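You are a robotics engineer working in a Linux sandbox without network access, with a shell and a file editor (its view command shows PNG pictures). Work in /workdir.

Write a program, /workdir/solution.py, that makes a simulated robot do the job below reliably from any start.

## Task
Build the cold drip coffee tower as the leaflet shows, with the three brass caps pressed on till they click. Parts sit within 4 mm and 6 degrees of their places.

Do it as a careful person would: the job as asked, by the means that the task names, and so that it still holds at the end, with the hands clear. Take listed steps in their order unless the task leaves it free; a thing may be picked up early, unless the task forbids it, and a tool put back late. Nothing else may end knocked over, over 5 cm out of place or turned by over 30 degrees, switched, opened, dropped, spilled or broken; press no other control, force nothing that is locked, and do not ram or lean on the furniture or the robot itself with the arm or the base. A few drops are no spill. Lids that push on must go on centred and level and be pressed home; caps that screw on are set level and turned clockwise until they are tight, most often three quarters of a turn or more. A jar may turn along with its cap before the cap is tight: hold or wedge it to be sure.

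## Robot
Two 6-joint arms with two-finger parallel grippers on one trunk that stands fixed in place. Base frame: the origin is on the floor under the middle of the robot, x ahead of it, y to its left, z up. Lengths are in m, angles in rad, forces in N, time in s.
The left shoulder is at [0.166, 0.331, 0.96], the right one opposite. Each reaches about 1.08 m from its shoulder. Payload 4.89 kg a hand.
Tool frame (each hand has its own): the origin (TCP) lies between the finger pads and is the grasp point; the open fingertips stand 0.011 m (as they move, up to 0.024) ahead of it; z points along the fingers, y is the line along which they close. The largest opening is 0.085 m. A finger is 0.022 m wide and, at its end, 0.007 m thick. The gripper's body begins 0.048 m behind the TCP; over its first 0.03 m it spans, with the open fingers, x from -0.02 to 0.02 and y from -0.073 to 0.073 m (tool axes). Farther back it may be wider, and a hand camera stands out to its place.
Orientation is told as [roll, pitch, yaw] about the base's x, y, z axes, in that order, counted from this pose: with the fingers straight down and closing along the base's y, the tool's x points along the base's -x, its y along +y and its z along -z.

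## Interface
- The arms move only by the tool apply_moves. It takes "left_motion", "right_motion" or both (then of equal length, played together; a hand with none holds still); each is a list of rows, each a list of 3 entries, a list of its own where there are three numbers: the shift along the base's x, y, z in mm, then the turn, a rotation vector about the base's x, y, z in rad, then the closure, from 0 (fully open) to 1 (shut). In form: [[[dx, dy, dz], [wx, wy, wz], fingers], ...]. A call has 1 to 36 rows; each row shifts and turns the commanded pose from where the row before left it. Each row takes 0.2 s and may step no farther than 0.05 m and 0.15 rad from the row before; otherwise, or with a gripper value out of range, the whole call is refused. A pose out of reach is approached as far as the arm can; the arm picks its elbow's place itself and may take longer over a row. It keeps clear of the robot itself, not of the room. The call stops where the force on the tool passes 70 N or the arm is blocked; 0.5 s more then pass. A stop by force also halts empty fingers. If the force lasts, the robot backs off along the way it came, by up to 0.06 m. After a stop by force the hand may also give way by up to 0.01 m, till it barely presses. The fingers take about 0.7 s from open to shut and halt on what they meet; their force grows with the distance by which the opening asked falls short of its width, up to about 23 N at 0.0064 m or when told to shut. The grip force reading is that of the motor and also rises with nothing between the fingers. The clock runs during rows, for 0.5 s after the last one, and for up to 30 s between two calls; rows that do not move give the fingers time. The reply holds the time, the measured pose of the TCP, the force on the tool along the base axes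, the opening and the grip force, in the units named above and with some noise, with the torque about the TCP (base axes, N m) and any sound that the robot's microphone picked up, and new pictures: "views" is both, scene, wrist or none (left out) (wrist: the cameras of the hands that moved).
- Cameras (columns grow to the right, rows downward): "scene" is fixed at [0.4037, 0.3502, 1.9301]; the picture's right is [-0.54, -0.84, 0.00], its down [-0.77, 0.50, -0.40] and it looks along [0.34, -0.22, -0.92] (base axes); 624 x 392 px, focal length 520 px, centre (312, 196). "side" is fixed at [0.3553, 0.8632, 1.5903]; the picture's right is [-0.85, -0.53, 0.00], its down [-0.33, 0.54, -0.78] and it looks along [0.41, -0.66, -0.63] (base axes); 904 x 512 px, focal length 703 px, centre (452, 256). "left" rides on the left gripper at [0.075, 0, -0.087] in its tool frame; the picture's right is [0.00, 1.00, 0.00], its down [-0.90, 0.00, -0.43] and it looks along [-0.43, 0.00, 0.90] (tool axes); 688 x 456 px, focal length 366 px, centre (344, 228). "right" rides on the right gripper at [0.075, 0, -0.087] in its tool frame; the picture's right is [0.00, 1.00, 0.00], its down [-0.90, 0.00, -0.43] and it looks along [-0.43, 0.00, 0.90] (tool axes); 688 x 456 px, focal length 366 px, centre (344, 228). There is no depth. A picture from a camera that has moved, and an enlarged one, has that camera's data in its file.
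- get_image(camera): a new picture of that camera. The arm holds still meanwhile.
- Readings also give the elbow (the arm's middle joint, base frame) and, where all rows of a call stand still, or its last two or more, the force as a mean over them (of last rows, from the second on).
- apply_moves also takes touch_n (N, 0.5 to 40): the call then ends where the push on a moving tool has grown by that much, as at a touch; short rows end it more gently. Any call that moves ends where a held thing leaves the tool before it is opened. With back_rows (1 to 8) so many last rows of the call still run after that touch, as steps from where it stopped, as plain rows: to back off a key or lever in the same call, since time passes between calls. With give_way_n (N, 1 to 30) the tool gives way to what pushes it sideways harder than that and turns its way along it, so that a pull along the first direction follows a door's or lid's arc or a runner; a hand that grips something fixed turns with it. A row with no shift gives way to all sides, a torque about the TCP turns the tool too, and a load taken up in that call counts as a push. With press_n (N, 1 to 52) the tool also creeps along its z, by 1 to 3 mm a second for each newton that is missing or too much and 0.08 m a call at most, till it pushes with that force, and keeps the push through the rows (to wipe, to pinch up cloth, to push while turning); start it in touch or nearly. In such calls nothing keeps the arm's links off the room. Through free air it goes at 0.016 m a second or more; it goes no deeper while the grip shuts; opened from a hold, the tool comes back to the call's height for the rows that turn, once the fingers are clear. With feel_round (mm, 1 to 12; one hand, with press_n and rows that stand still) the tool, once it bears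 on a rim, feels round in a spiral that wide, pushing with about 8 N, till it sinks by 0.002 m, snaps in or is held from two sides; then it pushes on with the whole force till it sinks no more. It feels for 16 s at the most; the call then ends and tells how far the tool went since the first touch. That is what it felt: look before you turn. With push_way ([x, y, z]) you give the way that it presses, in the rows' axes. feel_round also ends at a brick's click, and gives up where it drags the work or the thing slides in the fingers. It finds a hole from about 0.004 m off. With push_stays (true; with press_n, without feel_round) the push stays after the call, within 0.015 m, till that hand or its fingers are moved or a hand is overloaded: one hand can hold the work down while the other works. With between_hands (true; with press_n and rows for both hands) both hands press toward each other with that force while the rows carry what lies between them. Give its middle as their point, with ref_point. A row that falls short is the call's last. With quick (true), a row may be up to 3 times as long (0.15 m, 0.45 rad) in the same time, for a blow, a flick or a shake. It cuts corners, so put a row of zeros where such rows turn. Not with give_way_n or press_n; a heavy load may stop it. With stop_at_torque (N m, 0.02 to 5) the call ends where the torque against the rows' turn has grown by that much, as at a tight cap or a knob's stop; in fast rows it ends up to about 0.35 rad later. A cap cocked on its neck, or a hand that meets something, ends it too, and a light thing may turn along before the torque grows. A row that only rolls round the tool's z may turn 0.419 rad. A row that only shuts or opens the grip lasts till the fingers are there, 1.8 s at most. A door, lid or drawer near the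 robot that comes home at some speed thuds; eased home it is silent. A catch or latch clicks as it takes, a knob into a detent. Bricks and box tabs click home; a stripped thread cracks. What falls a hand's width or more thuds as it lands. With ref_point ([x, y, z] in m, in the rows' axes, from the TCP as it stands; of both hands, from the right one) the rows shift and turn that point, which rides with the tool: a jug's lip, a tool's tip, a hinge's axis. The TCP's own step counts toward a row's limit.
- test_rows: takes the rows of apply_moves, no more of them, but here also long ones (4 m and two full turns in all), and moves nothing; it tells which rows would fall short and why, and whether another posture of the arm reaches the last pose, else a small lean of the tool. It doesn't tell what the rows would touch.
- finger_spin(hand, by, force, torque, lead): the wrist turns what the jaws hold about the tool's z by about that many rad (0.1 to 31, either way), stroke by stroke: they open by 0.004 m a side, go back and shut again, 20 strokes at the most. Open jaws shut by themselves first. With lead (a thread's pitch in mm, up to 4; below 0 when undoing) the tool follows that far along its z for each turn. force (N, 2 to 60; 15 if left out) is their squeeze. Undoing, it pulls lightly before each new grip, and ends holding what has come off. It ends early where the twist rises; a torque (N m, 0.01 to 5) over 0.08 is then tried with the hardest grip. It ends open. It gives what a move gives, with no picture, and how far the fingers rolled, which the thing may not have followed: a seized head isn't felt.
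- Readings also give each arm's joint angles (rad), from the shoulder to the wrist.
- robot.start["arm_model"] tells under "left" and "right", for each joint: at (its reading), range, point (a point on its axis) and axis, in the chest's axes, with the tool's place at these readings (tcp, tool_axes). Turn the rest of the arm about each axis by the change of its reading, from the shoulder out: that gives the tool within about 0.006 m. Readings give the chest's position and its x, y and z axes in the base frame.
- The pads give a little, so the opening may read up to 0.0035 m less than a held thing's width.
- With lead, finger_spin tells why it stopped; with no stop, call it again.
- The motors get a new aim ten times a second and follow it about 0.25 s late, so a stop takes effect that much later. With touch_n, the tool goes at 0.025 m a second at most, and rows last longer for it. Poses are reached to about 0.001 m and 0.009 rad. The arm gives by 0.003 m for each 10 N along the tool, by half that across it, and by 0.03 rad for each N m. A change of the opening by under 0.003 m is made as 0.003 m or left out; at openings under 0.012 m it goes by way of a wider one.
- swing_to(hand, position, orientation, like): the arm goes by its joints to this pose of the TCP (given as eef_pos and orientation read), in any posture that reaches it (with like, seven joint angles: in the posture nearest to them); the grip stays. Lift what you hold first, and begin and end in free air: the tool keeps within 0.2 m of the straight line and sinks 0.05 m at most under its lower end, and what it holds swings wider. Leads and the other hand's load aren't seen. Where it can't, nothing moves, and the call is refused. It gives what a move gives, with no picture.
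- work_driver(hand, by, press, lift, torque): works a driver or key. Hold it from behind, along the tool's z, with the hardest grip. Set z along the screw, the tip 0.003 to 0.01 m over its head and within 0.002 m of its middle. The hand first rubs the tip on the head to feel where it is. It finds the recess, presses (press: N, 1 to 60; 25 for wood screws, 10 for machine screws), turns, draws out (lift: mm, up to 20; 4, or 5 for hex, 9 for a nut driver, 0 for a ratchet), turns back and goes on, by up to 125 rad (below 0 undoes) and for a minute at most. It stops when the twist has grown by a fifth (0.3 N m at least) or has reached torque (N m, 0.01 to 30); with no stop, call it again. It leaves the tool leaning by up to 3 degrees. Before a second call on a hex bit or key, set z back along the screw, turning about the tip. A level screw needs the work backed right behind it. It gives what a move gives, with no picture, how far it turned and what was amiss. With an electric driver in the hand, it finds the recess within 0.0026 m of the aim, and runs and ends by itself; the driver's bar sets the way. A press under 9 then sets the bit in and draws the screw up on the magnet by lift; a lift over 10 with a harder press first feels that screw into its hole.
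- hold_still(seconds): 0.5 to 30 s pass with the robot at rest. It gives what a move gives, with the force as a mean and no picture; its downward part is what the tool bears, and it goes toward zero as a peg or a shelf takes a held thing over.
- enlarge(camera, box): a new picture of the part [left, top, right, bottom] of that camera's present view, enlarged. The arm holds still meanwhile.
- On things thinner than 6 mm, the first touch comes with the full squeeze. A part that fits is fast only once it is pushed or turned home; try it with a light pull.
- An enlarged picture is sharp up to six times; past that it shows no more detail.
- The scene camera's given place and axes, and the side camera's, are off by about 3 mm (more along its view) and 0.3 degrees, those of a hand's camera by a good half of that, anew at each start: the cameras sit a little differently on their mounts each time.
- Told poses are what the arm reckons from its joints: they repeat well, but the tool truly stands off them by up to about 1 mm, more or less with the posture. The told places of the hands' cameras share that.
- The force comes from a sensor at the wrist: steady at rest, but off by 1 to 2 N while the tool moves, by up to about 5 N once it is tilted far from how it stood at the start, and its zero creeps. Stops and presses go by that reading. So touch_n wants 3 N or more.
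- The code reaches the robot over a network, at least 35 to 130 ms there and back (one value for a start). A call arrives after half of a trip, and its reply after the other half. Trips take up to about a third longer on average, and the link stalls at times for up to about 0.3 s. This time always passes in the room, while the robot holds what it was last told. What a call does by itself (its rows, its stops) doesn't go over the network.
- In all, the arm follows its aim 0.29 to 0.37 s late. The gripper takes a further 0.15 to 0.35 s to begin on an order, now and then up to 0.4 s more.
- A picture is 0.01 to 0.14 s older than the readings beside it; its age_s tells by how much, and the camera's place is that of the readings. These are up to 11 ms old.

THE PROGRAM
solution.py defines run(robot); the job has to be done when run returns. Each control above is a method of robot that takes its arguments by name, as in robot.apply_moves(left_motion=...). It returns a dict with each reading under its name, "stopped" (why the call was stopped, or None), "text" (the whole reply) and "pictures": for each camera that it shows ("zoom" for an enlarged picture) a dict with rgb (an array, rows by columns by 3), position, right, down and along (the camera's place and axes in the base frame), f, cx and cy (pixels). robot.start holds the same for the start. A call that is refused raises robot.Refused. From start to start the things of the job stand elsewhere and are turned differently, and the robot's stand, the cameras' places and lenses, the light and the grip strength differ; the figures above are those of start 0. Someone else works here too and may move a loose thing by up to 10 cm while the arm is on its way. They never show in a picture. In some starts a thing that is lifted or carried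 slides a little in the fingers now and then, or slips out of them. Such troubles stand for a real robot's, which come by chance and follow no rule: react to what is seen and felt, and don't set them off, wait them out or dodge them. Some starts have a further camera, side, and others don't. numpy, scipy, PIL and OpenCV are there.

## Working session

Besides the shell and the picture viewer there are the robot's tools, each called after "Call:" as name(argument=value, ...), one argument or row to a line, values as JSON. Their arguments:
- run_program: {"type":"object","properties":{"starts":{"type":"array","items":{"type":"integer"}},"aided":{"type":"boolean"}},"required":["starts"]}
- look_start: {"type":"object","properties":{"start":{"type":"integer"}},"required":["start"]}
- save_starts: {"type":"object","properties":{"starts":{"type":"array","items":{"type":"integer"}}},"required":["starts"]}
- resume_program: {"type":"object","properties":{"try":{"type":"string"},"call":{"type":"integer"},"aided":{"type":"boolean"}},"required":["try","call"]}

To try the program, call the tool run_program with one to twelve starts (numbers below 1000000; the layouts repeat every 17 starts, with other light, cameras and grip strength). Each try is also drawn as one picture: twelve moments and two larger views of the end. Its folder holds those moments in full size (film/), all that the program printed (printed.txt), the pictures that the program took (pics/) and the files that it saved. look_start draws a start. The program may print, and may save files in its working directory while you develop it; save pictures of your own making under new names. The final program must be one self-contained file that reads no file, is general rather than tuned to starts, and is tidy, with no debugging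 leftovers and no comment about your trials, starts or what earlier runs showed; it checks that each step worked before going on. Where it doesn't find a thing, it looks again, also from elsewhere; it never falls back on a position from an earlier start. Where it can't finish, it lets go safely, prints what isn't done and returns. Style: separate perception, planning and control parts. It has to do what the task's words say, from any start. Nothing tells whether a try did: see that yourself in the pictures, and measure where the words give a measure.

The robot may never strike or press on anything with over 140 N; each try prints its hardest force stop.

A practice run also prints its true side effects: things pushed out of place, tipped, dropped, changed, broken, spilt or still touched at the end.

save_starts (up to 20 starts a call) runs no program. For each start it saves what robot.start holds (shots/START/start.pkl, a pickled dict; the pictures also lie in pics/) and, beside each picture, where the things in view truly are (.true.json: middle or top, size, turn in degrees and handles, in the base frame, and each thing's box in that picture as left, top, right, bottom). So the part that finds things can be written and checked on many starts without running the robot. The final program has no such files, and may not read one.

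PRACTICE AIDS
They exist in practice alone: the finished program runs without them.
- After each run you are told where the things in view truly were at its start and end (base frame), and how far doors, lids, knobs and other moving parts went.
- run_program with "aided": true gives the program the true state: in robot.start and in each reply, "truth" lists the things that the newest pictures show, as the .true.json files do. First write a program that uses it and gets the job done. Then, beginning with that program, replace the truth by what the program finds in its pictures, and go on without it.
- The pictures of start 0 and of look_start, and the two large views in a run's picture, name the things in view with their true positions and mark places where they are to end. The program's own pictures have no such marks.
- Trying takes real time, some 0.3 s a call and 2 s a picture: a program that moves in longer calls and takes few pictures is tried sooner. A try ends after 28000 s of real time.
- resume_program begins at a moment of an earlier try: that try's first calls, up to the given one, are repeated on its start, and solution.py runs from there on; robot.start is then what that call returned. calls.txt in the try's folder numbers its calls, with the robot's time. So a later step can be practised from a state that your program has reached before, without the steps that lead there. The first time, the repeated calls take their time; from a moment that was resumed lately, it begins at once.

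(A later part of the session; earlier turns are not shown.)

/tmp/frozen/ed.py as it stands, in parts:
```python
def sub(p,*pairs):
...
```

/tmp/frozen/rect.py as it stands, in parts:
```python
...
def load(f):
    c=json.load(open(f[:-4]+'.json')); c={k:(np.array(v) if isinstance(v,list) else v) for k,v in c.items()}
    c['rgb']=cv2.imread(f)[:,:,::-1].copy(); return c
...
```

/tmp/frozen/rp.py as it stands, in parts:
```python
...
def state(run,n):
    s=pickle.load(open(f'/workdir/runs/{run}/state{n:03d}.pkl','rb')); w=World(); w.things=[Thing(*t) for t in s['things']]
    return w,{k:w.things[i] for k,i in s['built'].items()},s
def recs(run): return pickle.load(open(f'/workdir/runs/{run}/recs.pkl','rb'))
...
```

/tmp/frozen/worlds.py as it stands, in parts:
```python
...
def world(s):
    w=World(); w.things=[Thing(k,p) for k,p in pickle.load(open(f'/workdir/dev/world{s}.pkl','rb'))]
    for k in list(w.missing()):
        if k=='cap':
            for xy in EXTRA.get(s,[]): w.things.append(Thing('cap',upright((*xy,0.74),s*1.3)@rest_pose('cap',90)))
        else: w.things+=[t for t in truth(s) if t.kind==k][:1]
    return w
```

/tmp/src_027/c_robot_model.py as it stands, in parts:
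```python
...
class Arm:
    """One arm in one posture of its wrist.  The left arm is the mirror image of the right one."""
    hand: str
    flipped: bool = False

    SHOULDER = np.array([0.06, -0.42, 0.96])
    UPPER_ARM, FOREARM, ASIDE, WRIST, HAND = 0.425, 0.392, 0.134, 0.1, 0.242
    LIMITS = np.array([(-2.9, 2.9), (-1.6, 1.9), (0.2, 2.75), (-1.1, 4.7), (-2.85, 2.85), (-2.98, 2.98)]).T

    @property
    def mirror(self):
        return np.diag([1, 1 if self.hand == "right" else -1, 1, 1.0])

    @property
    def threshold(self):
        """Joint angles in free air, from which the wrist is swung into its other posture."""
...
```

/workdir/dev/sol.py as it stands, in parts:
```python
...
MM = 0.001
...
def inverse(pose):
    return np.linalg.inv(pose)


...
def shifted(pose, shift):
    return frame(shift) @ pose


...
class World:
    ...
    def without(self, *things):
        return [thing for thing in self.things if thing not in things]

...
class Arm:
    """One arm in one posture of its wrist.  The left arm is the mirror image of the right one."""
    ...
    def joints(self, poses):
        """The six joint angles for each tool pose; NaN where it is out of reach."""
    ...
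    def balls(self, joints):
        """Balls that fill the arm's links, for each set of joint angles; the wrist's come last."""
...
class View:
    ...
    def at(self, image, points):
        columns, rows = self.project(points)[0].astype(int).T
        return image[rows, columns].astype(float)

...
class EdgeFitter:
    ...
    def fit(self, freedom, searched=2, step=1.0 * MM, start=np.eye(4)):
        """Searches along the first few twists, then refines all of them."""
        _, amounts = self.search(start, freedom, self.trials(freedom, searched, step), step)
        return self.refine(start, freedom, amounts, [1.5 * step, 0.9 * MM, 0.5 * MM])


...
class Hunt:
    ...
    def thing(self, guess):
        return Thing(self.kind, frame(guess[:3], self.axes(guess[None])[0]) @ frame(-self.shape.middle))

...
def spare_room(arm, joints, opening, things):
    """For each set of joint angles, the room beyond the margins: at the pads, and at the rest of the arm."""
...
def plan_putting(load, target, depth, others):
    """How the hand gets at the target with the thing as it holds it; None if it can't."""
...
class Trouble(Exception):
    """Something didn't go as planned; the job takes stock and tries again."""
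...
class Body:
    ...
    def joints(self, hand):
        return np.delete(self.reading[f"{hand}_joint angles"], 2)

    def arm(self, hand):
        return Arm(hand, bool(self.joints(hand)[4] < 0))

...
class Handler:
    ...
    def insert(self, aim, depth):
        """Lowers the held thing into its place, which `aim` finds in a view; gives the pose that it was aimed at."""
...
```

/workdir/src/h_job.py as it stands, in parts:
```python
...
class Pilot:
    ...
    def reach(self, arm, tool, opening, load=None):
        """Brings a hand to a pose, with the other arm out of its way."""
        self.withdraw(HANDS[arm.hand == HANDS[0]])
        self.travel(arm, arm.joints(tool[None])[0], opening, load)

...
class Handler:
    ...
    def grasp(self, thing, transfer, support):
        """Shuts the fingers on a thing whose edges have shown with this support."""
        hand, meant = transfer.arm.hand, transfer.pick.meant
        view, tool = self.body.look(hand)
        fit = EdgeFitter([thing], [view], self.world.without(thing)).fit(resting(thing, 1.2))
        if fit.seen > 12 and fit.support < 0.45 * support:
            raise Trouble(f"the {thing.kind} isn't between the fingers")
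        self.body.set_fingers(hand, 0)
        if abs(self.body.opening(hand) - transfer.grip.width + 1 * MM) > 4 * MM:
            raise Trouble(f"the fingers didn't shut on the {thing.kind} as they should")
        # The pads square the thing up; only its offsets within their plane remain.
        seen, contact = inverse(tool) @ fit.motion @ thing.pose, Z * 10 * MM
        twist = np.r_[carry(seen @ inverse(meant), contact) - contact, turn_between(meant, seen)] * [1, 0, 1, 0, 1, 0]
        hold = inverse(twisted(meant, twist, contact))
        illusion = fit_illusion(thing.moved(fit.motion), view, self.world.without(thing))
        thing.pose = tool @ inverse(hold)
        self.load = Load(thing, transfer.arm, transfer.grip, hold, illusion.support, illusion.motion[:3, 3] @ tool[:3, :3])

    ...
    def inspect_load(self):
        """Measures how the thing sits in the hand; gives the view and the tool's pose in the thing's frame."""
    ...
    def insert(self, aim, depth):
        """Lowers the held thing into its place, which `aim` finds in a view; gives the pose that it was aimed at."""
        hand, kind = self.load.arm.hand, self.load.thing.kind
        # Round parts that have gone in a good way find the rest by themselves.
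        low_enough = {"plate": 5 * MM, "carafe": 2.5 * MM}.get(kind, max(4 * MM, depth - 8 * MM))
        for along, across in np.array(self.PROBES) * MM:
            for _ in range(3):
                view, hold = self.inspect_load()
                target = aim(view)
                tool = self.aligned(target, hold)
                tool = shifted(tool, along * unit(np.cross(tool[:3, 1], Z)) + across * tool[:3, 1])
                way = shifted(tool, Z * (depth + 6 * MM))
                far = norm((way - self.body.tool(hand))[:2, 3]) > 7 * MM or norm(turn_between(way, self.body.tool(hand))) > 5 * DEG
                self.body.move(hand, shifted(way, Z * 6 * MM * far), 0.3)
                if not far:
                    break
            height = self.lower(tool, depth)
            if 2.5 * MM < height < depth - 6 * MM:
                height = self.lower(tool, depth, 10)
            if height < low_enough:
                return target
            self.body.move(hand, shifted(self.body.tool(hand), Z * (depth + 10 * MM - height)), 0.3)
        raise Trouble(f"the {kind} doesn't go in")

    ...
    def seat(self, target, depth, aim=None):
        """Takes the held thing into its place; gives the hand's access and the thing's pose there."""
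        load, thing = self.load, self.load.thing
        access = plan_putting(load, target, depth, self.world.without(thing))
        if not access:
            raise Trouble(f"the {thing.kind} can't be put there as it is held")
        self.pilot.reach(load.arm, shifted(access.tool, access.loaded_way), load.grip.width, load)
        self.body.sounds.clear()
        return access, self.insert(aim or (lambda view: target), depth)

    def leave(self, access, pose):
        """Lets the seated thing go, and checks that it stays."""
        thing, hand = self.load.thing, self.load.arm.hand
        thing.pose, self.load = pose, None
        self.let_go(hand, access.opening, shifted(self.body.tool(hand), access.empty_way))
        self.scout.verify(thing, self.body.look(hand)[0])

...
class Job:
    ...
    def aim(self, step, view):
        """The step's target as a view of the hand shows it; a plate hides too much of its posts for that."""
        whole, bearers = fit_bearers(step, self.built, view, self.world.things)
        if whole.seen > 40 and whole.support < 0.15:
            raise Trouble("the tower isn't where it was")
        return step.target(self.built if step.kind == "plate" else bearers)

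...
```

```bash
cd /workdir && cat > /tmp/q1.py <<'E'
import sys,time,re; sys.path.insert(0,'/workdir/dev')
from rp import *
np.set_printoptions(precision=2,suppress=True,linewidth=170)
run='027_start48'; R=recs(run); w,built,s=state(run,277); arm=Arm('right')
for n in ('right30','right31','right32','right33'):
    r=[x for x in R if x['name']==n][0]; T=r['camera']@inverse(s['mounts']['right']); q=arm.joints(T[None])
    print(n,T[:3,3]/MM,T[:3,2],q,spare_room(arm,q,0.022,[t for t in w.things if t.kind!='cap'])/MM)
    b=arm.balls(q)[0]; print('   lowest link',(b[:,2]-b[:,3]).min())
E
python /tmp/q1.py; cat runs/027_start48/printed.txt | head; grep -n -B6 -A3 "arrive (None)" runs/025_start16/log.txt runs/025_start4/log.txt | cut -c1-170
```

```text
right30 [ 711.1 -343.   804.8] [ 0.37  0.02 -0.93] [[-0.11  0.58  1.95  2.91  1.5  -0.17]] [[23.8 17. ]]
   lowest link 0.9349404122038932
right31 [ 798.2  128.2 1082.5] [ 0.9  -0.24 -0.37] [[ 0.69  0.98  0.86  2.81  2.43 -2.66]] [[23.8 17. ]]
   lowest link 0.9451954450752869
right32 [ 805.6  126.  1073.9] [ 0.43 -0.11 -0.89] [[ 0.57  1.07  0.26  1.66  1.9  -2.36]] [[12.25 17.  ]]
   lowest link 0.9387053558815859
right33 [660.1   1.8 805.3] [ 0.33 -0.35 -0.88] [[0.59 0.81 1.44 2.35 2.06 1.36]] [[23.8 17. ]]
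   lowest link 0.9566771138965928
Setback: the right hand didn't arrive (None)
Setback: the right hand didn't arrive (None)
built 19 t=1077
runs/025_start16/log.txt-319-    shut #442 51.8 30.7
runs/025_start16/log.txt-320-      fit_illusion right46 globe 1 d [ 0.4  0.1 -0.4] w0.0 sup 0.56 n 319 lean 0.0 err [ 0.6 -0.5 -0.4] tilt 0
runs/025_start16/log.txt-321-      hand right47 globe 1 d [ 0.1 -0.3 -0.2] w0.1 sup 0.55 n 309 lean 0.1 err [ 0.8 -0.5 -0.4] tilt 0
runs/025_start16/log.txt-322-  DROP globe row 25 33 [ 833.6   62.1 1168.6] lean 0
runs/025_start16/log.txt-323-    shut #448 0.0 24.9
runs/025_start16/log.txt-324-  !! #448 harness drop
runs/025_start16/log.txt:325:  !! #451 the right hand didn't arrive (None)
runs/025_start16/log.txt-326-STEP globe #451 t=1231 real=2633 cpu=231
runs/025_start16/log.txt-327-  plan globe [ 833.6   62.1 1168.6] l30/h131/2.1
runs/025_start16/log.txt-328-      pre c0.04 left83 globe 1 d [-1.5 -1.3 -0. ] w0.0 sup 0.25 n 0 lean 0.2 err [-0.9 -0.3 83.6] tilt 0
--
runs/025_start4/log.txt-315-    shut #450 52.4 28.8
runs/025_start4/log.txt-316-      fit_illusion right53 globe 1 d [ 0.2  0.  -0.2] w0.0 sup 0.55 n 320 lean 0.0 err [ 0.6  0.9 -0.2] tilt 0
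runs/025_start4/log.txt-317-      hand right54 globe 1 d [ 0.1 -0.5 -0.2] w0.2 sup 0.54 n 314 lean 0.2 err [ 0.7  1.  -0.1] tilt 0
runs/025_start4/log.txt-318-  DROP globe row 21 31 [ 874.4  -36.8 1158.5] lean 0
runs/025_start4/log.txt-319-    shut #456 0.0 22.9
runs/025_start4/log.txt-320-  !! #456 harness drop
runs/025_start4/log.txt:321:  !! #459 the right hand didn't arrive (None)
runs/025_start4/log.txt-322-STEP globe #459 t=1341 real=2779 cpu=353
runs/025_start4/log.txt-323-  plan globe [ 874.3  -36.7 1158.7] r30/h131/2.9
runs/025_start4/log.txt-324-      pre c0.02 right55 globe 1 d [4.4 4.3 0. ] w0.0 sup 0.28 n 0 lean 0.4 err [ 4.7  2.6 73.7] tilt 0
```

```bash
cd /workdir && python - <<'E'
import sys; sys.path.insert(0,'dev')
from ed import sub
sub('src/c_robot_model.py',('(0.2, 2.75)','(0.3, 2.75)'))
sub('src/h_job.py',
('''        if fit.seen > 12 and fit.support < 0.45 * support:''','''        if fit.seen > 30 and fit.support < 0.45 * support:'''),
('''        """Lowers the held thing into its place, which `aim` finds in a view; gives the pose that it was aimed at."""
        hand, kind = self.load.arm.hand, self.load.thing.kind
''','''        """Lowers the held thing into the pose that `aim` finds in a view, and gives that; None if it has slid."""
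        hand, kind, grip = self.load.arm.hand, self.load.thing.kind, self.load.grip
'''),
('''                view, hold = self.inspect_load()
                target = aim(view)
''','''                view, hold = self.inspect_load()
                if self.load.grip is not grip:
                    return None
                target = aim(view)
'''),
(('''        access = plan_putting(load, target, depth, self.world.without(thing))
        if not access:''','''    def leave('''),
'''        for _ in range(4):
            access = plan_putting(load, target, depth, self.world.without(thing))
            if not access:
                break
            self.pilot.reach(load.arm, shifted(access.tool, access.loaded_way), load.grip.width, load)
            self.body.sounds.clear()
            pose = self.insert(aim or (lambda view: target), depth)
            if pose is not None:
                return access, pose
        raise Trouble(f"the {thing.kind} can't be put there as it is held")

'''))
E
grep -h "SLID" runs/02[2-7]*/log.txt | cut -c1-110 | awk '{print}' | head -70; cat /tmp/t23.py | head -40
```

```text
      SLID left45 short post 1 d [-3.4  0.4 -2.7] w2.4 sup 0.72 n 113 lean 2.3 err [ 0.7  0.1 -0.7] tilt 2
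      SLID left65 plate 1 d [ 1.3 -0.9 -0.4] w1.7 sup 0.97 n 70 lean 1.7 err [ 0.3 -0.5  0. ] tilt 2
      SLID left45 plate 1 d [-0.4 -0.8  0.2] w0.5 sup 0.78 n 54 lean 0.8 err [-0.1  0.5  1. ] tilt 0
      SLID left50 short post 1 d [-1.8  0.1 -3.2] w1.1 sup 0.82 n 112 lean 1.0 err [ 1.  -0.6  0.7] tilt 1
      SLID left55 plate 1 d [-0.1 -0.8 -5.5] w0.4 sup 0.91 n 55 lean 0.5 err [ 0.6 -0.6  0.6] tilt 1
      SLID left61 plate 1 d [ 1.1 -1.  -0.2] w0.6 sup 0.95 n 60 lean 0.5 err [0.4 0.3 0.4] tilt 0
      SLID left45 short post 1 d [-32.6   4.5 -29.6] w20.8 sup 0.32 n 103 lean 20.8 
      SLID right30 spreader 1 d [0.5 0.1 3.1] w1.9 sup 0.83 n 79 lean 2.2 
      SLID right36 cap 1 d [-2.3 -0.1  0.1] w1.5 sup 0.21 n 37 lean 88.9 
      SLID right9 funnel 1 d [ 1.5 -0.   0.3] w2.4 sup 0.54 n 200 lean 2.3 
      SLID left34 short post 1 d [ 0.3  0.1 -3.4] w0.3 sup 0.72 n 112 lean 0.5 
      SLID left35 short post 1 d [-0.2  0.1 -2.4] w0.3 sup 0.72 n 115 lean 0.4 
      SLID left51 plate 1 d [-0.4 -1.1 -0.9] w0.6 sup 0.84 n 60 lean 0.3 
      SLID left60 plate 1 d [ 1.   1.1 -0.3] w0.7 sup 0.97 n 59 lean 0.0 
      SLID left56 cap 1 d [ 0.1 -0.  -3.2] w1.4 sup 0.66 n 73 lean 2.0 
      SLID right42 plate 1 d [ 0.9 -0.3 -7.2] w0.3 sup 0.79 n 61 lean 0.2 
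      SLID left61 plate 1 d [-0.3 -1.3 -0.4] w0.8 sup 0.84 n 65 lean 0.0 
      SLID left60 cap 1 d [-3.6  0.6  0.7] w9.6 sup 0.58 n 38 lean 80.2 
      SLID left57 plate 1 d [ 0.7  0.2 -4.3] w0.5 sup 0.86 n 59 lean 0.5 
      SLID left61 short post 1 d [ 0.9  0.1 12.8] w7.2 sup 0.81 n 174 lean 98.2 err [ 0.5 -0.   0.1] tilt 98
      SLID left75 short post 1 d [-35.9 -81.3   8.1] w46.8 sup 0.78 n 110 lean 128.4 err [ -1.7 -71.9 -35.8] t
      SLID left43 plate 1 d [-0.  -0.7 -0.6] w0.7 sup 0.87 n 54 lean 0.7 err [-0.1  0.3 -1.3] tilt 0
      SLID left82 plate 1 d [-0.5  0.8 -0.7] w0.4 sup 0.75 n 68 lean 0.3 err [-0.1  0.2 -0.7] tilt 0
      SLID left60 sieve 1 d [4.6 0.3 0.4] w4.1 sup 0.82 n 181 lean 4.1 err [ 1.  -1.1 -0.3] tilt 4
      SLID left66 sieve 1 d [-22.6   4.8   5.1] w23.8 sup 0.58 n 197 lean 23.4 err [-0.3 -0.8 -0.8] tilt 24
      SLID left84 sieve 1 d [22.1 -5.6  5. ] w23.1 sup 0.79 n 184 lean 23.0 err [ 0.3 -1.1 -0.8] tilt 23
      SLID left107 sieve 1 d [6.8 0.4 0.9] w5.9 sup 0.71 n 173 lean 6.1 err [ 1.2 -0.8 -0.6] tilt 6
      SLID left132 sieve 1 d [14.5 -5.   1.4] w14.0 sup 0.70 n 174 lean 14.1 err [ 1.6 -1.5 -1.6] tilt 13
      SLID left139 sieve 1 d [-2.7 -0.  -0.5] w3.9 sup 0.69 n 185 lean 3.9 err [ 1.2 -1.2 -1.3] tilt 4
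      SLID left140 sieve 1 d [-3.8  0.5  0. ] w4.1 sup 0.68 n 179 lean 4.0 err [ 1.9 -1.9 -1.4] tilt 4
      SLID left156 sieve 1 d [25.9 -9.6  6.8] w28.5 sup 0.71 n 176 lean 28.1 err [ 2.2 -1.7 -1.4] tilt 28
      SLID left221 plate 1 d [-0.6 -0.9 -0.5] w0.9 sup 0.95 n 72 lean 1.1 err [ 0.1 -0.9  0.1] tilt 1
      SLID right39 cap 1 d [ 0.6 -1.4 -4.8] w14.9 sup 0.73 n 49 lean 89.6 
      SLID left65 plate 1 d [1.  0.2 0.8] w0.7 sup 0.89 n 51 lean 0.7 err [-0.5  0.8 -0. ] tilt 0
      SLID left60 short post 1 d [-2.1  0.4 -3.8] w1.3 sup 0.79 n 115 lean 1.6 err [ 0.2  0.1 -0.7] tilt 1
      SLID left59 plate 1 d [ 0.4 -0.9 -0.8] w0.3 sup 0.85 n 67 lean 0.5 err [-0.   0.  -0.7] tilt 0
      SLID right85 globe 1 d [ 1.8 -0.9 -1.7] w0.9 sup 0.52 n 319 lean 1.1 err [ 1.   0.8 -1.8] tilt 1
      SLID right11 carafe 1 d [ 9.6  3.7 -1.8] w1.2 sup 0.44 n 281 lean 1.3 err [ 9.7  4.4 -2.1] tilt 1
      SLID left67 cap 1 d [-0.2  0.2 -1.2] w0.6 sup 0.72 n 63 lean 90.1 
      SLID left63 plate 1 d [-0.6 -1.  -0.1] w0.7 sup 0.95 n 73 lean 0.6 err [-0.  -0.9  0.5] tilt 1
      SLID left73 globe 1 d [ 1.4  1.2 -2.7] w1.1 sup 0.62 n 319 lean 1.2 err [ 0.6 -0.8 -1.1] tilt 1
      SLID left50 long post 1 d [ -1.1   0.2 -35.6] w0.1 sup 0.81 n 169 lean 0.2 err [ 1.5 -0.5 -0.2] tilt 0
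      SLID left68 sieve 1 d [ 5.4 -1.3 -0.9] w3.7 sup 0.80 n 169 lean 3.7 err [-0.2 -0.8 -0.5] tilt 4
      SLID left45 plate 1 d [ 0.2 -0.7 -0.9] w0.6 sup 0.95 n 54 lean 0.5 err [-1.2  0.3 -1. ] tilt 0
      SLID right19 chamber 1 d [-30.5 -18.6   8.3] w29.6 sup 0.45 n 234 lean 29.3 err [ 0.   0.4 -0.1] tilt 30
      SLID left81 short post 1 d [  8.8   3.4 -13.7] w0.6 sup 0.64 n 124 lean 0.6 err [13.9  4.7 -3.6] tilt 7
      SLID left50 short post 1 d [ 0.6  0.2 -2.9] w0.6 sup 0.75 n 111 lean 0.5 
      SLID left51 plate 1 d [-0.5 -1.1 -1. ] w0.6 sup 0.95 n 58 lean 0.7 
      SLID right29 cap 1 d [ 0.1 -0.1 -2.3] w0.2 sup 0.71 n 65 lean 89.9 
      SLID left61 plate 1 d [-0.9 -1.  -1.2] w0.9 sup 0.90 n 58 lean 0.6 
      SLID left9 long post 1 d [-0.3  0.2 -3.2] w0.1 sup 0.84 n 166 lean 0.3 
      SLID left25 short post 1 d [-83.7  30.5 -21.1] w46.3 sup 0.68 n 95 lean 46.3 
      SLID left61 plate 1 d [  0.8  -0.2 -12.4] w1.2 sup 0.90 n 68 lean 1.3 
      SLID left50 short post 1 d [ 3.8 -1.2 -4.2] w1.2 sup 0.75 n 120 lean 1.3 
      SLID left102 plate 1 d [-0.3 -0.7 -4.8] w3.3 sup 0.51 n 82 lean 3.2 
      SLID left26 plate 1 d [ 0.2 -0.7 -0.9] w0.7 sup 0.92 n 54 lean 1.0 
      SLID left51 plate 1 d [-1.3  0.9 -0.5] w0.7 sup 0.87 n 70 lean 0.4 
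      SLID right15 chamber 1 d [-0.1 -0.3 -6.5] w0.7 sup 0.80 n 223 lean 0.4 
      SLID right31 cap 1 d [ 3.8 -1.  11.4] w41.9 sup 0.95 n 47 lean 41.8 
      SLID right40 cap 1 d [ 0.8  0.6 -1.5] w31.2 sup 0.63 n 62 lean 31.5 
      SLID right41 cap 1 d [ 0.3 -0.1  0.1] w2.0 sup 0.57 n 49 lean 1.9 
import sys,time; sys.path.insert(0,'/workdir/dev')
from worlds import *
def tilt(g): 
    z=g.hold[:3,2]; x=g.hold[:3,0]; return 'E' if abs(g.hold[2,1])>.9 else round(np.degrees(np.arctan2(-x[2],-z[2])))
def desc(p): return '+'.join(f'{x.arm.hand[0]}{"F"*x.arm.flipped}{tilt(x.grip)}/{x.cost:.1f}' for x in p) or 'FAIL'
for s in map(int,sys.argv[1:]):
    w=world(s); w0=[Thing(t.kind,t.pose) for t in w.things]; built={'base':w.all('base')[0]}; line=[]; t0=time.time()
    for st in leaflet_steps(built['base']):
        T=st.target(built); c=sorted(w.all(st.kind,False),key=lambda t:t.position[0])
        if not c: line.append(st.kind+' NONE'); continue
        th=c[0]; p=plan_transfers(th,w.without(th),T,st.depth*MM); d=desc(p)
        if not p or p[0].cost>6:
            i=w.things.index(th); d+=f'{th.middle[:2].round(2)}'+'>'+desc(plan_transfers(w0[i],w0[:i]+w0[i+1:],T,st.depth*MM,w.without(th)))
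        if 'FAIL' in d or len(p)>1 or p[0].cost>5.5: line.append(st.name[:3]+':'+d)
        th.pose=T; th.placed=True; built[st.name]=th
    print(s,built['base'].position[:2].round(2),round(yaw_of(built['base'].pose)/DEG),'%.0fs'%(time.time()-t0),' '.join(line),flush=True)
```

```bash
cd /workdir && cat src/a_geometry.py; sed -n 1,222p src/b_shapes.py; cat dev/build.py
```

```text
"""Builds the cold drip coffee tower with two arms.

The parts of this file: geometry, the kit's shapes, the world model, perception,
planning, control and the job itself.  Lengths are in metres, tables of shapes
in millimetres, and poses are 4 x 4 matrices in the robot's base frame.
"""
import itertools
from collections import Counter
from dataclasses import dataclass
from functools import cache, cached_property, partial

import cv2
import numpy as np
from scipy import ndimage
from scipy.sparse.csgraph import dijkstra
from scipy.spatial.transform import Rotation

# ============================================================================
# Geometry
# ============================================================================

MM = 0.001
DEG = np.pi / 180
X, Y, Z = np.eye(3)
HANDS = ("left", "right")


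def frame(position=(0, 0, 0), rotation=np.eye(3)):
    pose = np.eye(4)
    pose[:3, :3], pose[:3, 3] = rotation, position
    return pose


def turn(vector):
    """The pose that turns about the origin by a rotation vector."""
    return frame(rotation=Rotation.from_rotvec(vector).as_matrix())


def upright(position, yaw=0.0):
    return frame(position) @ turn(Z * yaw)


def inverse(pose):
    return np.linalg.inv(pose)


def carry(pose, points):
    return np.asarray(points) @ pose[:3, :3].T + pose[:3, 3]


def shifted(pose, shift):
    return frame(shift) @ pose


def twisted(pose, twist, pivot):
    """The pose after a shift twist[:3] and a turn twist[3:] about the pivot."""
    return frame(pivot + twist[:3]) @ turn(twist[3:]) @ frame(-pivot) @ pose


def turn_between(first, second):
    return Rotation.from_matrix(second[:3, :3] @ first[:3, :3].T).as_rotvec()


def blend(first, second, share):
    twist = np.r_[second[:3, 3] - first[:3, 3], turn_between(first, second)]
    return twisted(first, share * twist, first[:3, 3])


def norm(vectors):
    return np.sqrt(np.sum(np.square(vectors), axis=-1))


def unit(vectors):
    return vectors / np.maximum(norm(vectors), 1e-12)[..., None]


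def apart(first, second):
    """The distance between two poses' origins."""
    return norm(first[:3, 3] - second[:3, 3])


def yaw_of(pose):
    return np.arctan2(pose[1, 0], pose[0, 0])


def lean_of(pose):
    return np.arccos(np.clip(pose[2, 2], -1, 1))


def circle(radius, height, count, phase=0.5):
    angles = (np.arange(count) + phase) * 2 * np.pi / count
    return np.c_[radius * np.cos(angles), radius * np.sin(angles), np.full(count, height)]


def grid(*axes):
    return np.stack(np.meshgrid(*axes, indexing="ij"), -1).reshape(-1, len(axes))


def steps(reach, step):
    count = int(round(reach / step))
    return np.arange(-count, count + 1) * step


# ============================================================================
# The kit's shapes
# ============================================================================

def ring_edge(radius, height):
    """Points and tangents along a level circle."""
    points = circle(radius, height, int(np.clip(radius / (0.5 * MM), 10, 48)))
    return points, unit(np.cross(Z, points))


def line_edge(start, end):
    """Points and tangents along a straight edge."""
    start, end = np.asarray(start, float), np.asarray(end, float)
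    count = int(np.clip(norm(end - start) / (2 * MM), 1, 24))
    shares = (np.arange(count)[:, None] + 0.5) / count
    return start + shares * (end - start), np.tile(unit(end - start), (count, 1))


class Lathe:
    """A solid of revolution, given by its closed (radius, height) profile."""

    CELL, BORDER = 0.25 * MM, 8 * MM

    def __init__(self, colour, profile, at=(0, 0, 0), trust=1.0):
        self.profile = np.array(profile, float) * MM
        self.colour, self.at, self.trust = colour, np.array(at) * MM, trust
        (_, low), (wide, high) = self.profile.min(0), self.profile.max(0)
        self.corners = self.at + [[-wide, -wide, low], [wide, wide, high]]
        self.hull = self.at + np.vstack([circle(radius, height, 16, 0) for radius, height in self.profile])
        self.origin = np.array([0, low - self.BORDER])
        self.extent = np.array([wide + self.BORDER, high + self.BORDER]) - self.origin
        columns, rows = np.ceil(self.extent / self.CELL).astype(int) + 1
        solid = np.zeros((rows, columns), np.uint8)
        cv2.fillPoly(solid, [np.round((self.profile - self.origin) / self.CELL).astype(np.int32)], 1)
        self.field = self.CELL * (ndimage.distance_transform_edt(1 - solid)
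                                  - np.maximum(ndimage.distance_transform_edt(solid) - 1, 0))

    def samples(self, pose):
        """Points inside the posed solid, on a few heights."""
        hull, chance, samples = carry(pose, self.hull), np.random.default_rng(0), []
        low, high = hull.min(0), hull.max(0)
        count = int(np.clip((high - low)[2] / (10 * MM), 1, 5))
        wanted = int(np.clip(norm((high - low)[:2]) / (3 * MM), 8, 32) / count ** 0.5)
        for height in low[2] + (np.arange(count) + 0.5) / count * (high - low)[2]:
            points = np.c_[chance.uniform(low[:2], high[:2], (1500, 2)), np.full(1500, height)]
            samples.append(points[self.distance(carry(inverse(pose), points)) < 0.3 * MM][:wanted])
        return np.vstack(samples)

    def skin(self):
        """Points spread over the surface."""
        rings = []
        for start, end in zip(self.profile, np.roll(self.profile, -1, 0)):
            for radius, height in np.linspace(start, end, int(norm(end - start) / (14 * MM)) + 1, endpoint=False):
                rings.append(circle(radius, height, int(np.clip(radius / (2.5 * MM), 4, 12))))
        return self.at + np.vstack(rings)

    def distance(self, points):
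        points = points - self.at
        plane = np.stack([np.hypot(points[:, 0], points[:, 1]), points[:, 2]], -1) - self.origin
        inside = np.clip(plane, 0, self.extent)
        cell = np.round(inside / self.CELL).astype(int)
        return self.field[cell[:, 1], cell[:, 0]] + norm(plane - inside)

    def edges(self, eye):
        """The creases, and the outlines as seen from the eye."""
        eye = eye - self.at
        away, bearing = max(np.hypot(eye[0], eye[1]), 1e-6), np.arctan2(eye[1], eye[0])
        runs = unit(np.roll(self.profile, -1, 0) - self.profile)
        for k, ((r0, z0), (r1, z1)) in enumerate(zip(self.profile, np.roll(self.profile, -1, 0))):
            if r0 > 0 and runs[k] @ runs[k - 1] < np.cos(33 * DEG):
                yield ring_edge(r0, z0)
            elif r0 > 0 and runs[k - 1, 1] > 0.05:
                points, tangents = ring_edge(r0, z0)
                facing = np.c_[points[:, :2] @ eye[:2] / r0 - r0, z0 - eye[2] + 0 * points[:, 0]] @ runs[[k - 1, k], ::-1].T
                yield points[facing.prod(1) < 0], tangents[facing.prod(1) < 0]
            if runs[k, 1] > 0.05 and r0 + r1 > 0:
                cosine = (r0 + runs[k, 0] / runs[k, 1] * (eye[2] - z0)) / away
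                if abs(cosine) < 1:
                    for angle in (bearing - np.arccos(cosine), bearing + np.arccos(cosine)):
                        out = np.array([np.cos(angle), np.sin(angle), 0])
                        yield line_edge(r0 * out + z0 * Z, r1 * out + z1 * Z)


class Block:
    """A box that stands on the point `at`, with upright (x, y, radius) holes."""

    def __init__(self, colour, size, at=(0, 0, 0), holes=(), trust=1.0):
        self.half = np.array(size) * MM / 2
        self.at = np.array(at) * MM + self.half[2] * Z
        self.holes = np.array(holes, float).reshape(-1, 3) * MM
        self.colour, self.trust = colour, trust
        self.corners = self.at + [-self.half, self.half]
        self.hull = grid(*self.corners.T)

    def border(self, outward):
        """Points in the top face's plane, so far outside its edge."""
        shares = grid(np.linspace(-1, 1, 7), np.linspace(-1, 1, 7), [1])
        return self.at + shares[np.abs(shares[:, :2]).max(1) == 1] * (self.half + [outward, outward, 0])

    def samples(self, pose):
        """Points on the posed top face."""
        points = np.vstack([self.border(-6 * MM), self.border(-20 * MM)])
        return carry(pose, points[self.distance(points) < 0.3 * MM])

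    def skin(self):
        """Points spread over the top and the bottom."""
        points = self.at + self.half * grid(np.linspace(-1, 1, 11), np.linspace(-1, 1, 11), [-1, 1])
        return np.vstack([points[self.distance(points) < 0.3 * MM]]
                         + [self.at + circle(radius, -self.half[2], 6) + [x, y, 0] for x, y, radius in self.holes])

    def distance(self, points):
        points = points - self.at
        over = np.abs(points) - self.half
        distance = norm(np.maximum(over, 0)) + np.minimum(over.max(1), 0)
        for x, y, radius in self.holes:
            within = radius - np.hypot(points[:, 0] - x, points[:, 1] - y)
            distance = np.where((within > 0) & (distance > 0), np.hypot(within, distance),
                                np.maximum(distance, within))
        return distance

    def edges(self, eye):
        square = np.array([[1, 1, 1], [-1, 1, 1], [-1, -1, 1], [1, -1, 1]]) * self.half
        for start, end in zip(square, np.roll(square, 1, 0)):
            yield line_edge(start, end)
            yield line_edge(start * [1, 1, -1], end * [1, 1, -1])
        for x, y, radius in self.holes:
            points, tangents = ring_edge(radius, self.half[2])
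            yield points + [x, y, 0], tangents


class Shape:
    """A union of solids in the frame of a thing, whose origin is its foot."""

    def __init__(self, *solids):
        self.solids = solids
        corners = np.vstack([solid.corners for solid in solids])
        self.low, self.high = corners.min(0), corners.max(0)
        self.hull, self.box = np.vstack([solid.hull for solid in solids]), grid(*zip(self.low, self.high))
        self.middle, self.radius = (self.low + self.high) / 2, norm(self.high - self.low) / 2

    @cached_property
    def skin(self):
        return np.vstack([solid.skin() for solid in self.solids])

    def distance(self, points, within, opaque=False):
        """Signed distances of the points, cut off at `within`."""
        distance = np.full(len(points), float(within))
        for solid in self.solids:
            if not (opaque and solid.colour == "glass"):
                near = np.all((points > solid.corners[0] - within) & (points < solid.corners[1] + within), 1)
                distance[near] = np.minimum(distance[near], solid.distance(points[near]))
        return distance

    def outline(self, eye):
        """Points, tangents, outward directions and weights of the edges that a camera at the eye may see."""
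        edges = [(points + solid.at, tangents, unit(points * [1, 1, 0]), np.full(len(points), solid.trust))
                 for solid in self.solids if solid.trust for points, tangents in solid.edges(eye)]
        return [np.concatenate(column) for column in zip(*edges)]


def pin(length, chamfer, at):
    return Lathe("brass", [(0, 0), (5, 0), (5, length - chamfer), (5 - chamfer, length), (0, length)], at)


def post(colour, length):
    body = [(0, 17), (6, 17), (6, 0), (11.5, 0), (11.5, 20), (10.3, 23), (11.5, 26), (11.5, length - 26),
            (10.3, length - 23), (11.5, length - 20), (11.5, length), (0, length)]
    return Shape(Lathe(colour, body), pin(27, 2, (0, 0, length)))


def band(colour, inner, outer, low, high, at=(0, 0, 0)):
    return Lathe(colour, [(inner, low), (outer, low), (outer, high), (inner, high)], at)


def glass(profile):
    return Lathe("glass", profile, trust=0.35)


PINS = [(-70, -66), (70, -66), (0, 73)]
RACK_SLOTS = {"globe": (0, 115, 32), "chamber": (0, 15, 21), "funnel": (0, -70, 48), "needle": (0, -135, 5)}
POST_SLOTS = [(x, y, 10) for x in (-60, 0, 60) for y in (-30, 30)]
STAND_HEIGHT = 25

SHAPES = {
    "base": Shape(Block("walnut", (196, 196, 20), trust=0.25), band("brass", 38, 42, 20, 24),
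                  *[pin(15, 1.5, (x, y, 20)) for x, y in PINS]),
    "plate": Shape(Block("walnut", (180, 180, 12), holes=[(0, 0, 28.7)] + [(x, y, 6) for x, y in PINS])),
    "long post": post("walnut", 135),
    "short post": post("beech", 105),
    "carafe": Shape(glass([(0, 0), (34, 0), (36, 2), (36, 36), (26.3, 64), (26.3, 82), (23.7, 82),
                           (23.7, 64), (33.4, 36), (33.4, 3), (0, 3)]), band("black", 26, 27, 66, 77)),
    "funnel": Shape(Lathe("steel", [(3, 0), (5, 0), (6, 8), (22.5, 20), (22.5, 26), (28, 26), (28, 40), (24, 40),
                                    (24, 28), (20, 27), (20, 21), (3, 9)])),
    "chamber": Shape(glass([(2.5, 0), (4.5, 0), (6, 9), (27.5, 21), (27.5, 80), (25, 80), (25, 22), (2.5, 10)]),
                     band("brass", 27.5, 34, 45, 50)),
    "sieve": Shape(Lathe("black", [(0, 0), (22, 0), (23.6, 5), (23.6, 50), (28, 50), (28, 62), (22, 62), (22, 4),
                                   (0, 4)])),
    "spreader": Shape(Lathe("white", [(0, 0), (18.5, 0), (20.3, 2), (20.3, 7), (27, 7), (27, 10), (7, 10), (8, 23),
                                      (6, 25), (0, 25)])),
    "cap": Shape(Lathe("brass", [(0, 17), (6.2, 17), (6.2, 0), (11, 0), (11, 3), (10.2, 4.2), (11, 6), (11, 18),
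                                 (8.8, 23.5), (3.5, 27.5), (0, 28)])),
    "globe": Shape(glass([(3, 0), (5, 0), (6, 9), (27, 21), (27, 40), (42.5, 57), (46, 75), (41, 93), (26.8, 109),
                          (26.8, 122), (24.5, 122), (24.5, 108), (39, 92), (44, 75), (40.5, 58), (25, 41),
                          (25, 22), (3, 10)]), band("brass", 27, 34, 34, 39)),
    "stopper": Shape(Lathe("beech", [(4, 0), (21.5, 0), (23.6, 2.5), (23.6, 7), (29, 7), (29, 18), (28, 19),
                                     (5.8, 19), (4, 16)])),
    "needle": Shape(Lathe("brass", [(0, 0), (1.5, 0), (3, 5), (3, 100), (10, 100), (10, 114), (8, 116), (0, 116)])),
    "glass rack": Shape(Block("white", (90, 330, 10), (0, 0, 56),
                              holes=[(0, 115, 28.5), (0, 15, 28.5), (0, -70, 20), (0, -135, 4)]),
                        Block(None, (90, 10, 56), (0, -160, 0), trust=0.3),
                        Block(None, (90, 10, 56), (0, 160, 0), trust=0.3),
                        band(None, 4, 10, 66, 105, (0, -135, 0))),
    "post rack": Shape(Block("white", (170, 110, 10)), *[Lathe(None, [(0, 0), (5, 0), (5, 15), (0, 15)], slot, 0)
                                                         for slot in POST_SLOTS]),
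    "stand": Shape(*[Block("white", (210, 12, STAND_HEIGHT), (0, y, 0)) for y in (-45, 45)]),
    "leaflet": Shape(Block("white", (297, 420, 4))),
}
# What tells the square boards' quarter turns apart.
SHAPES["base marks"] = Shape(*SHAPES["base"].solids[2:])
SHAPES["plate marks"] = Shape(*[Lathe(None, [(0, 11.8), (6, 12), (0, 12)], (x, y, 0)) for x, y in PINS])

# For the things that aren't round: the turn about the upright after which they look much the same.
import glob,sys
src=''.join(open(f).read() for f in sorted(glob.glob('/workdir/src/*.py')))
open('/workdir/dev/sol.py','w').write(src)
extra=''.join('\n\n'+open(f).read() for f in sys.argv[1:])
open('/workdir/solution.py','w').write(src.rstrip('\n')+'\n'+extra) if (len(sys.argv)>1 or 'def run(' in src) else None
```

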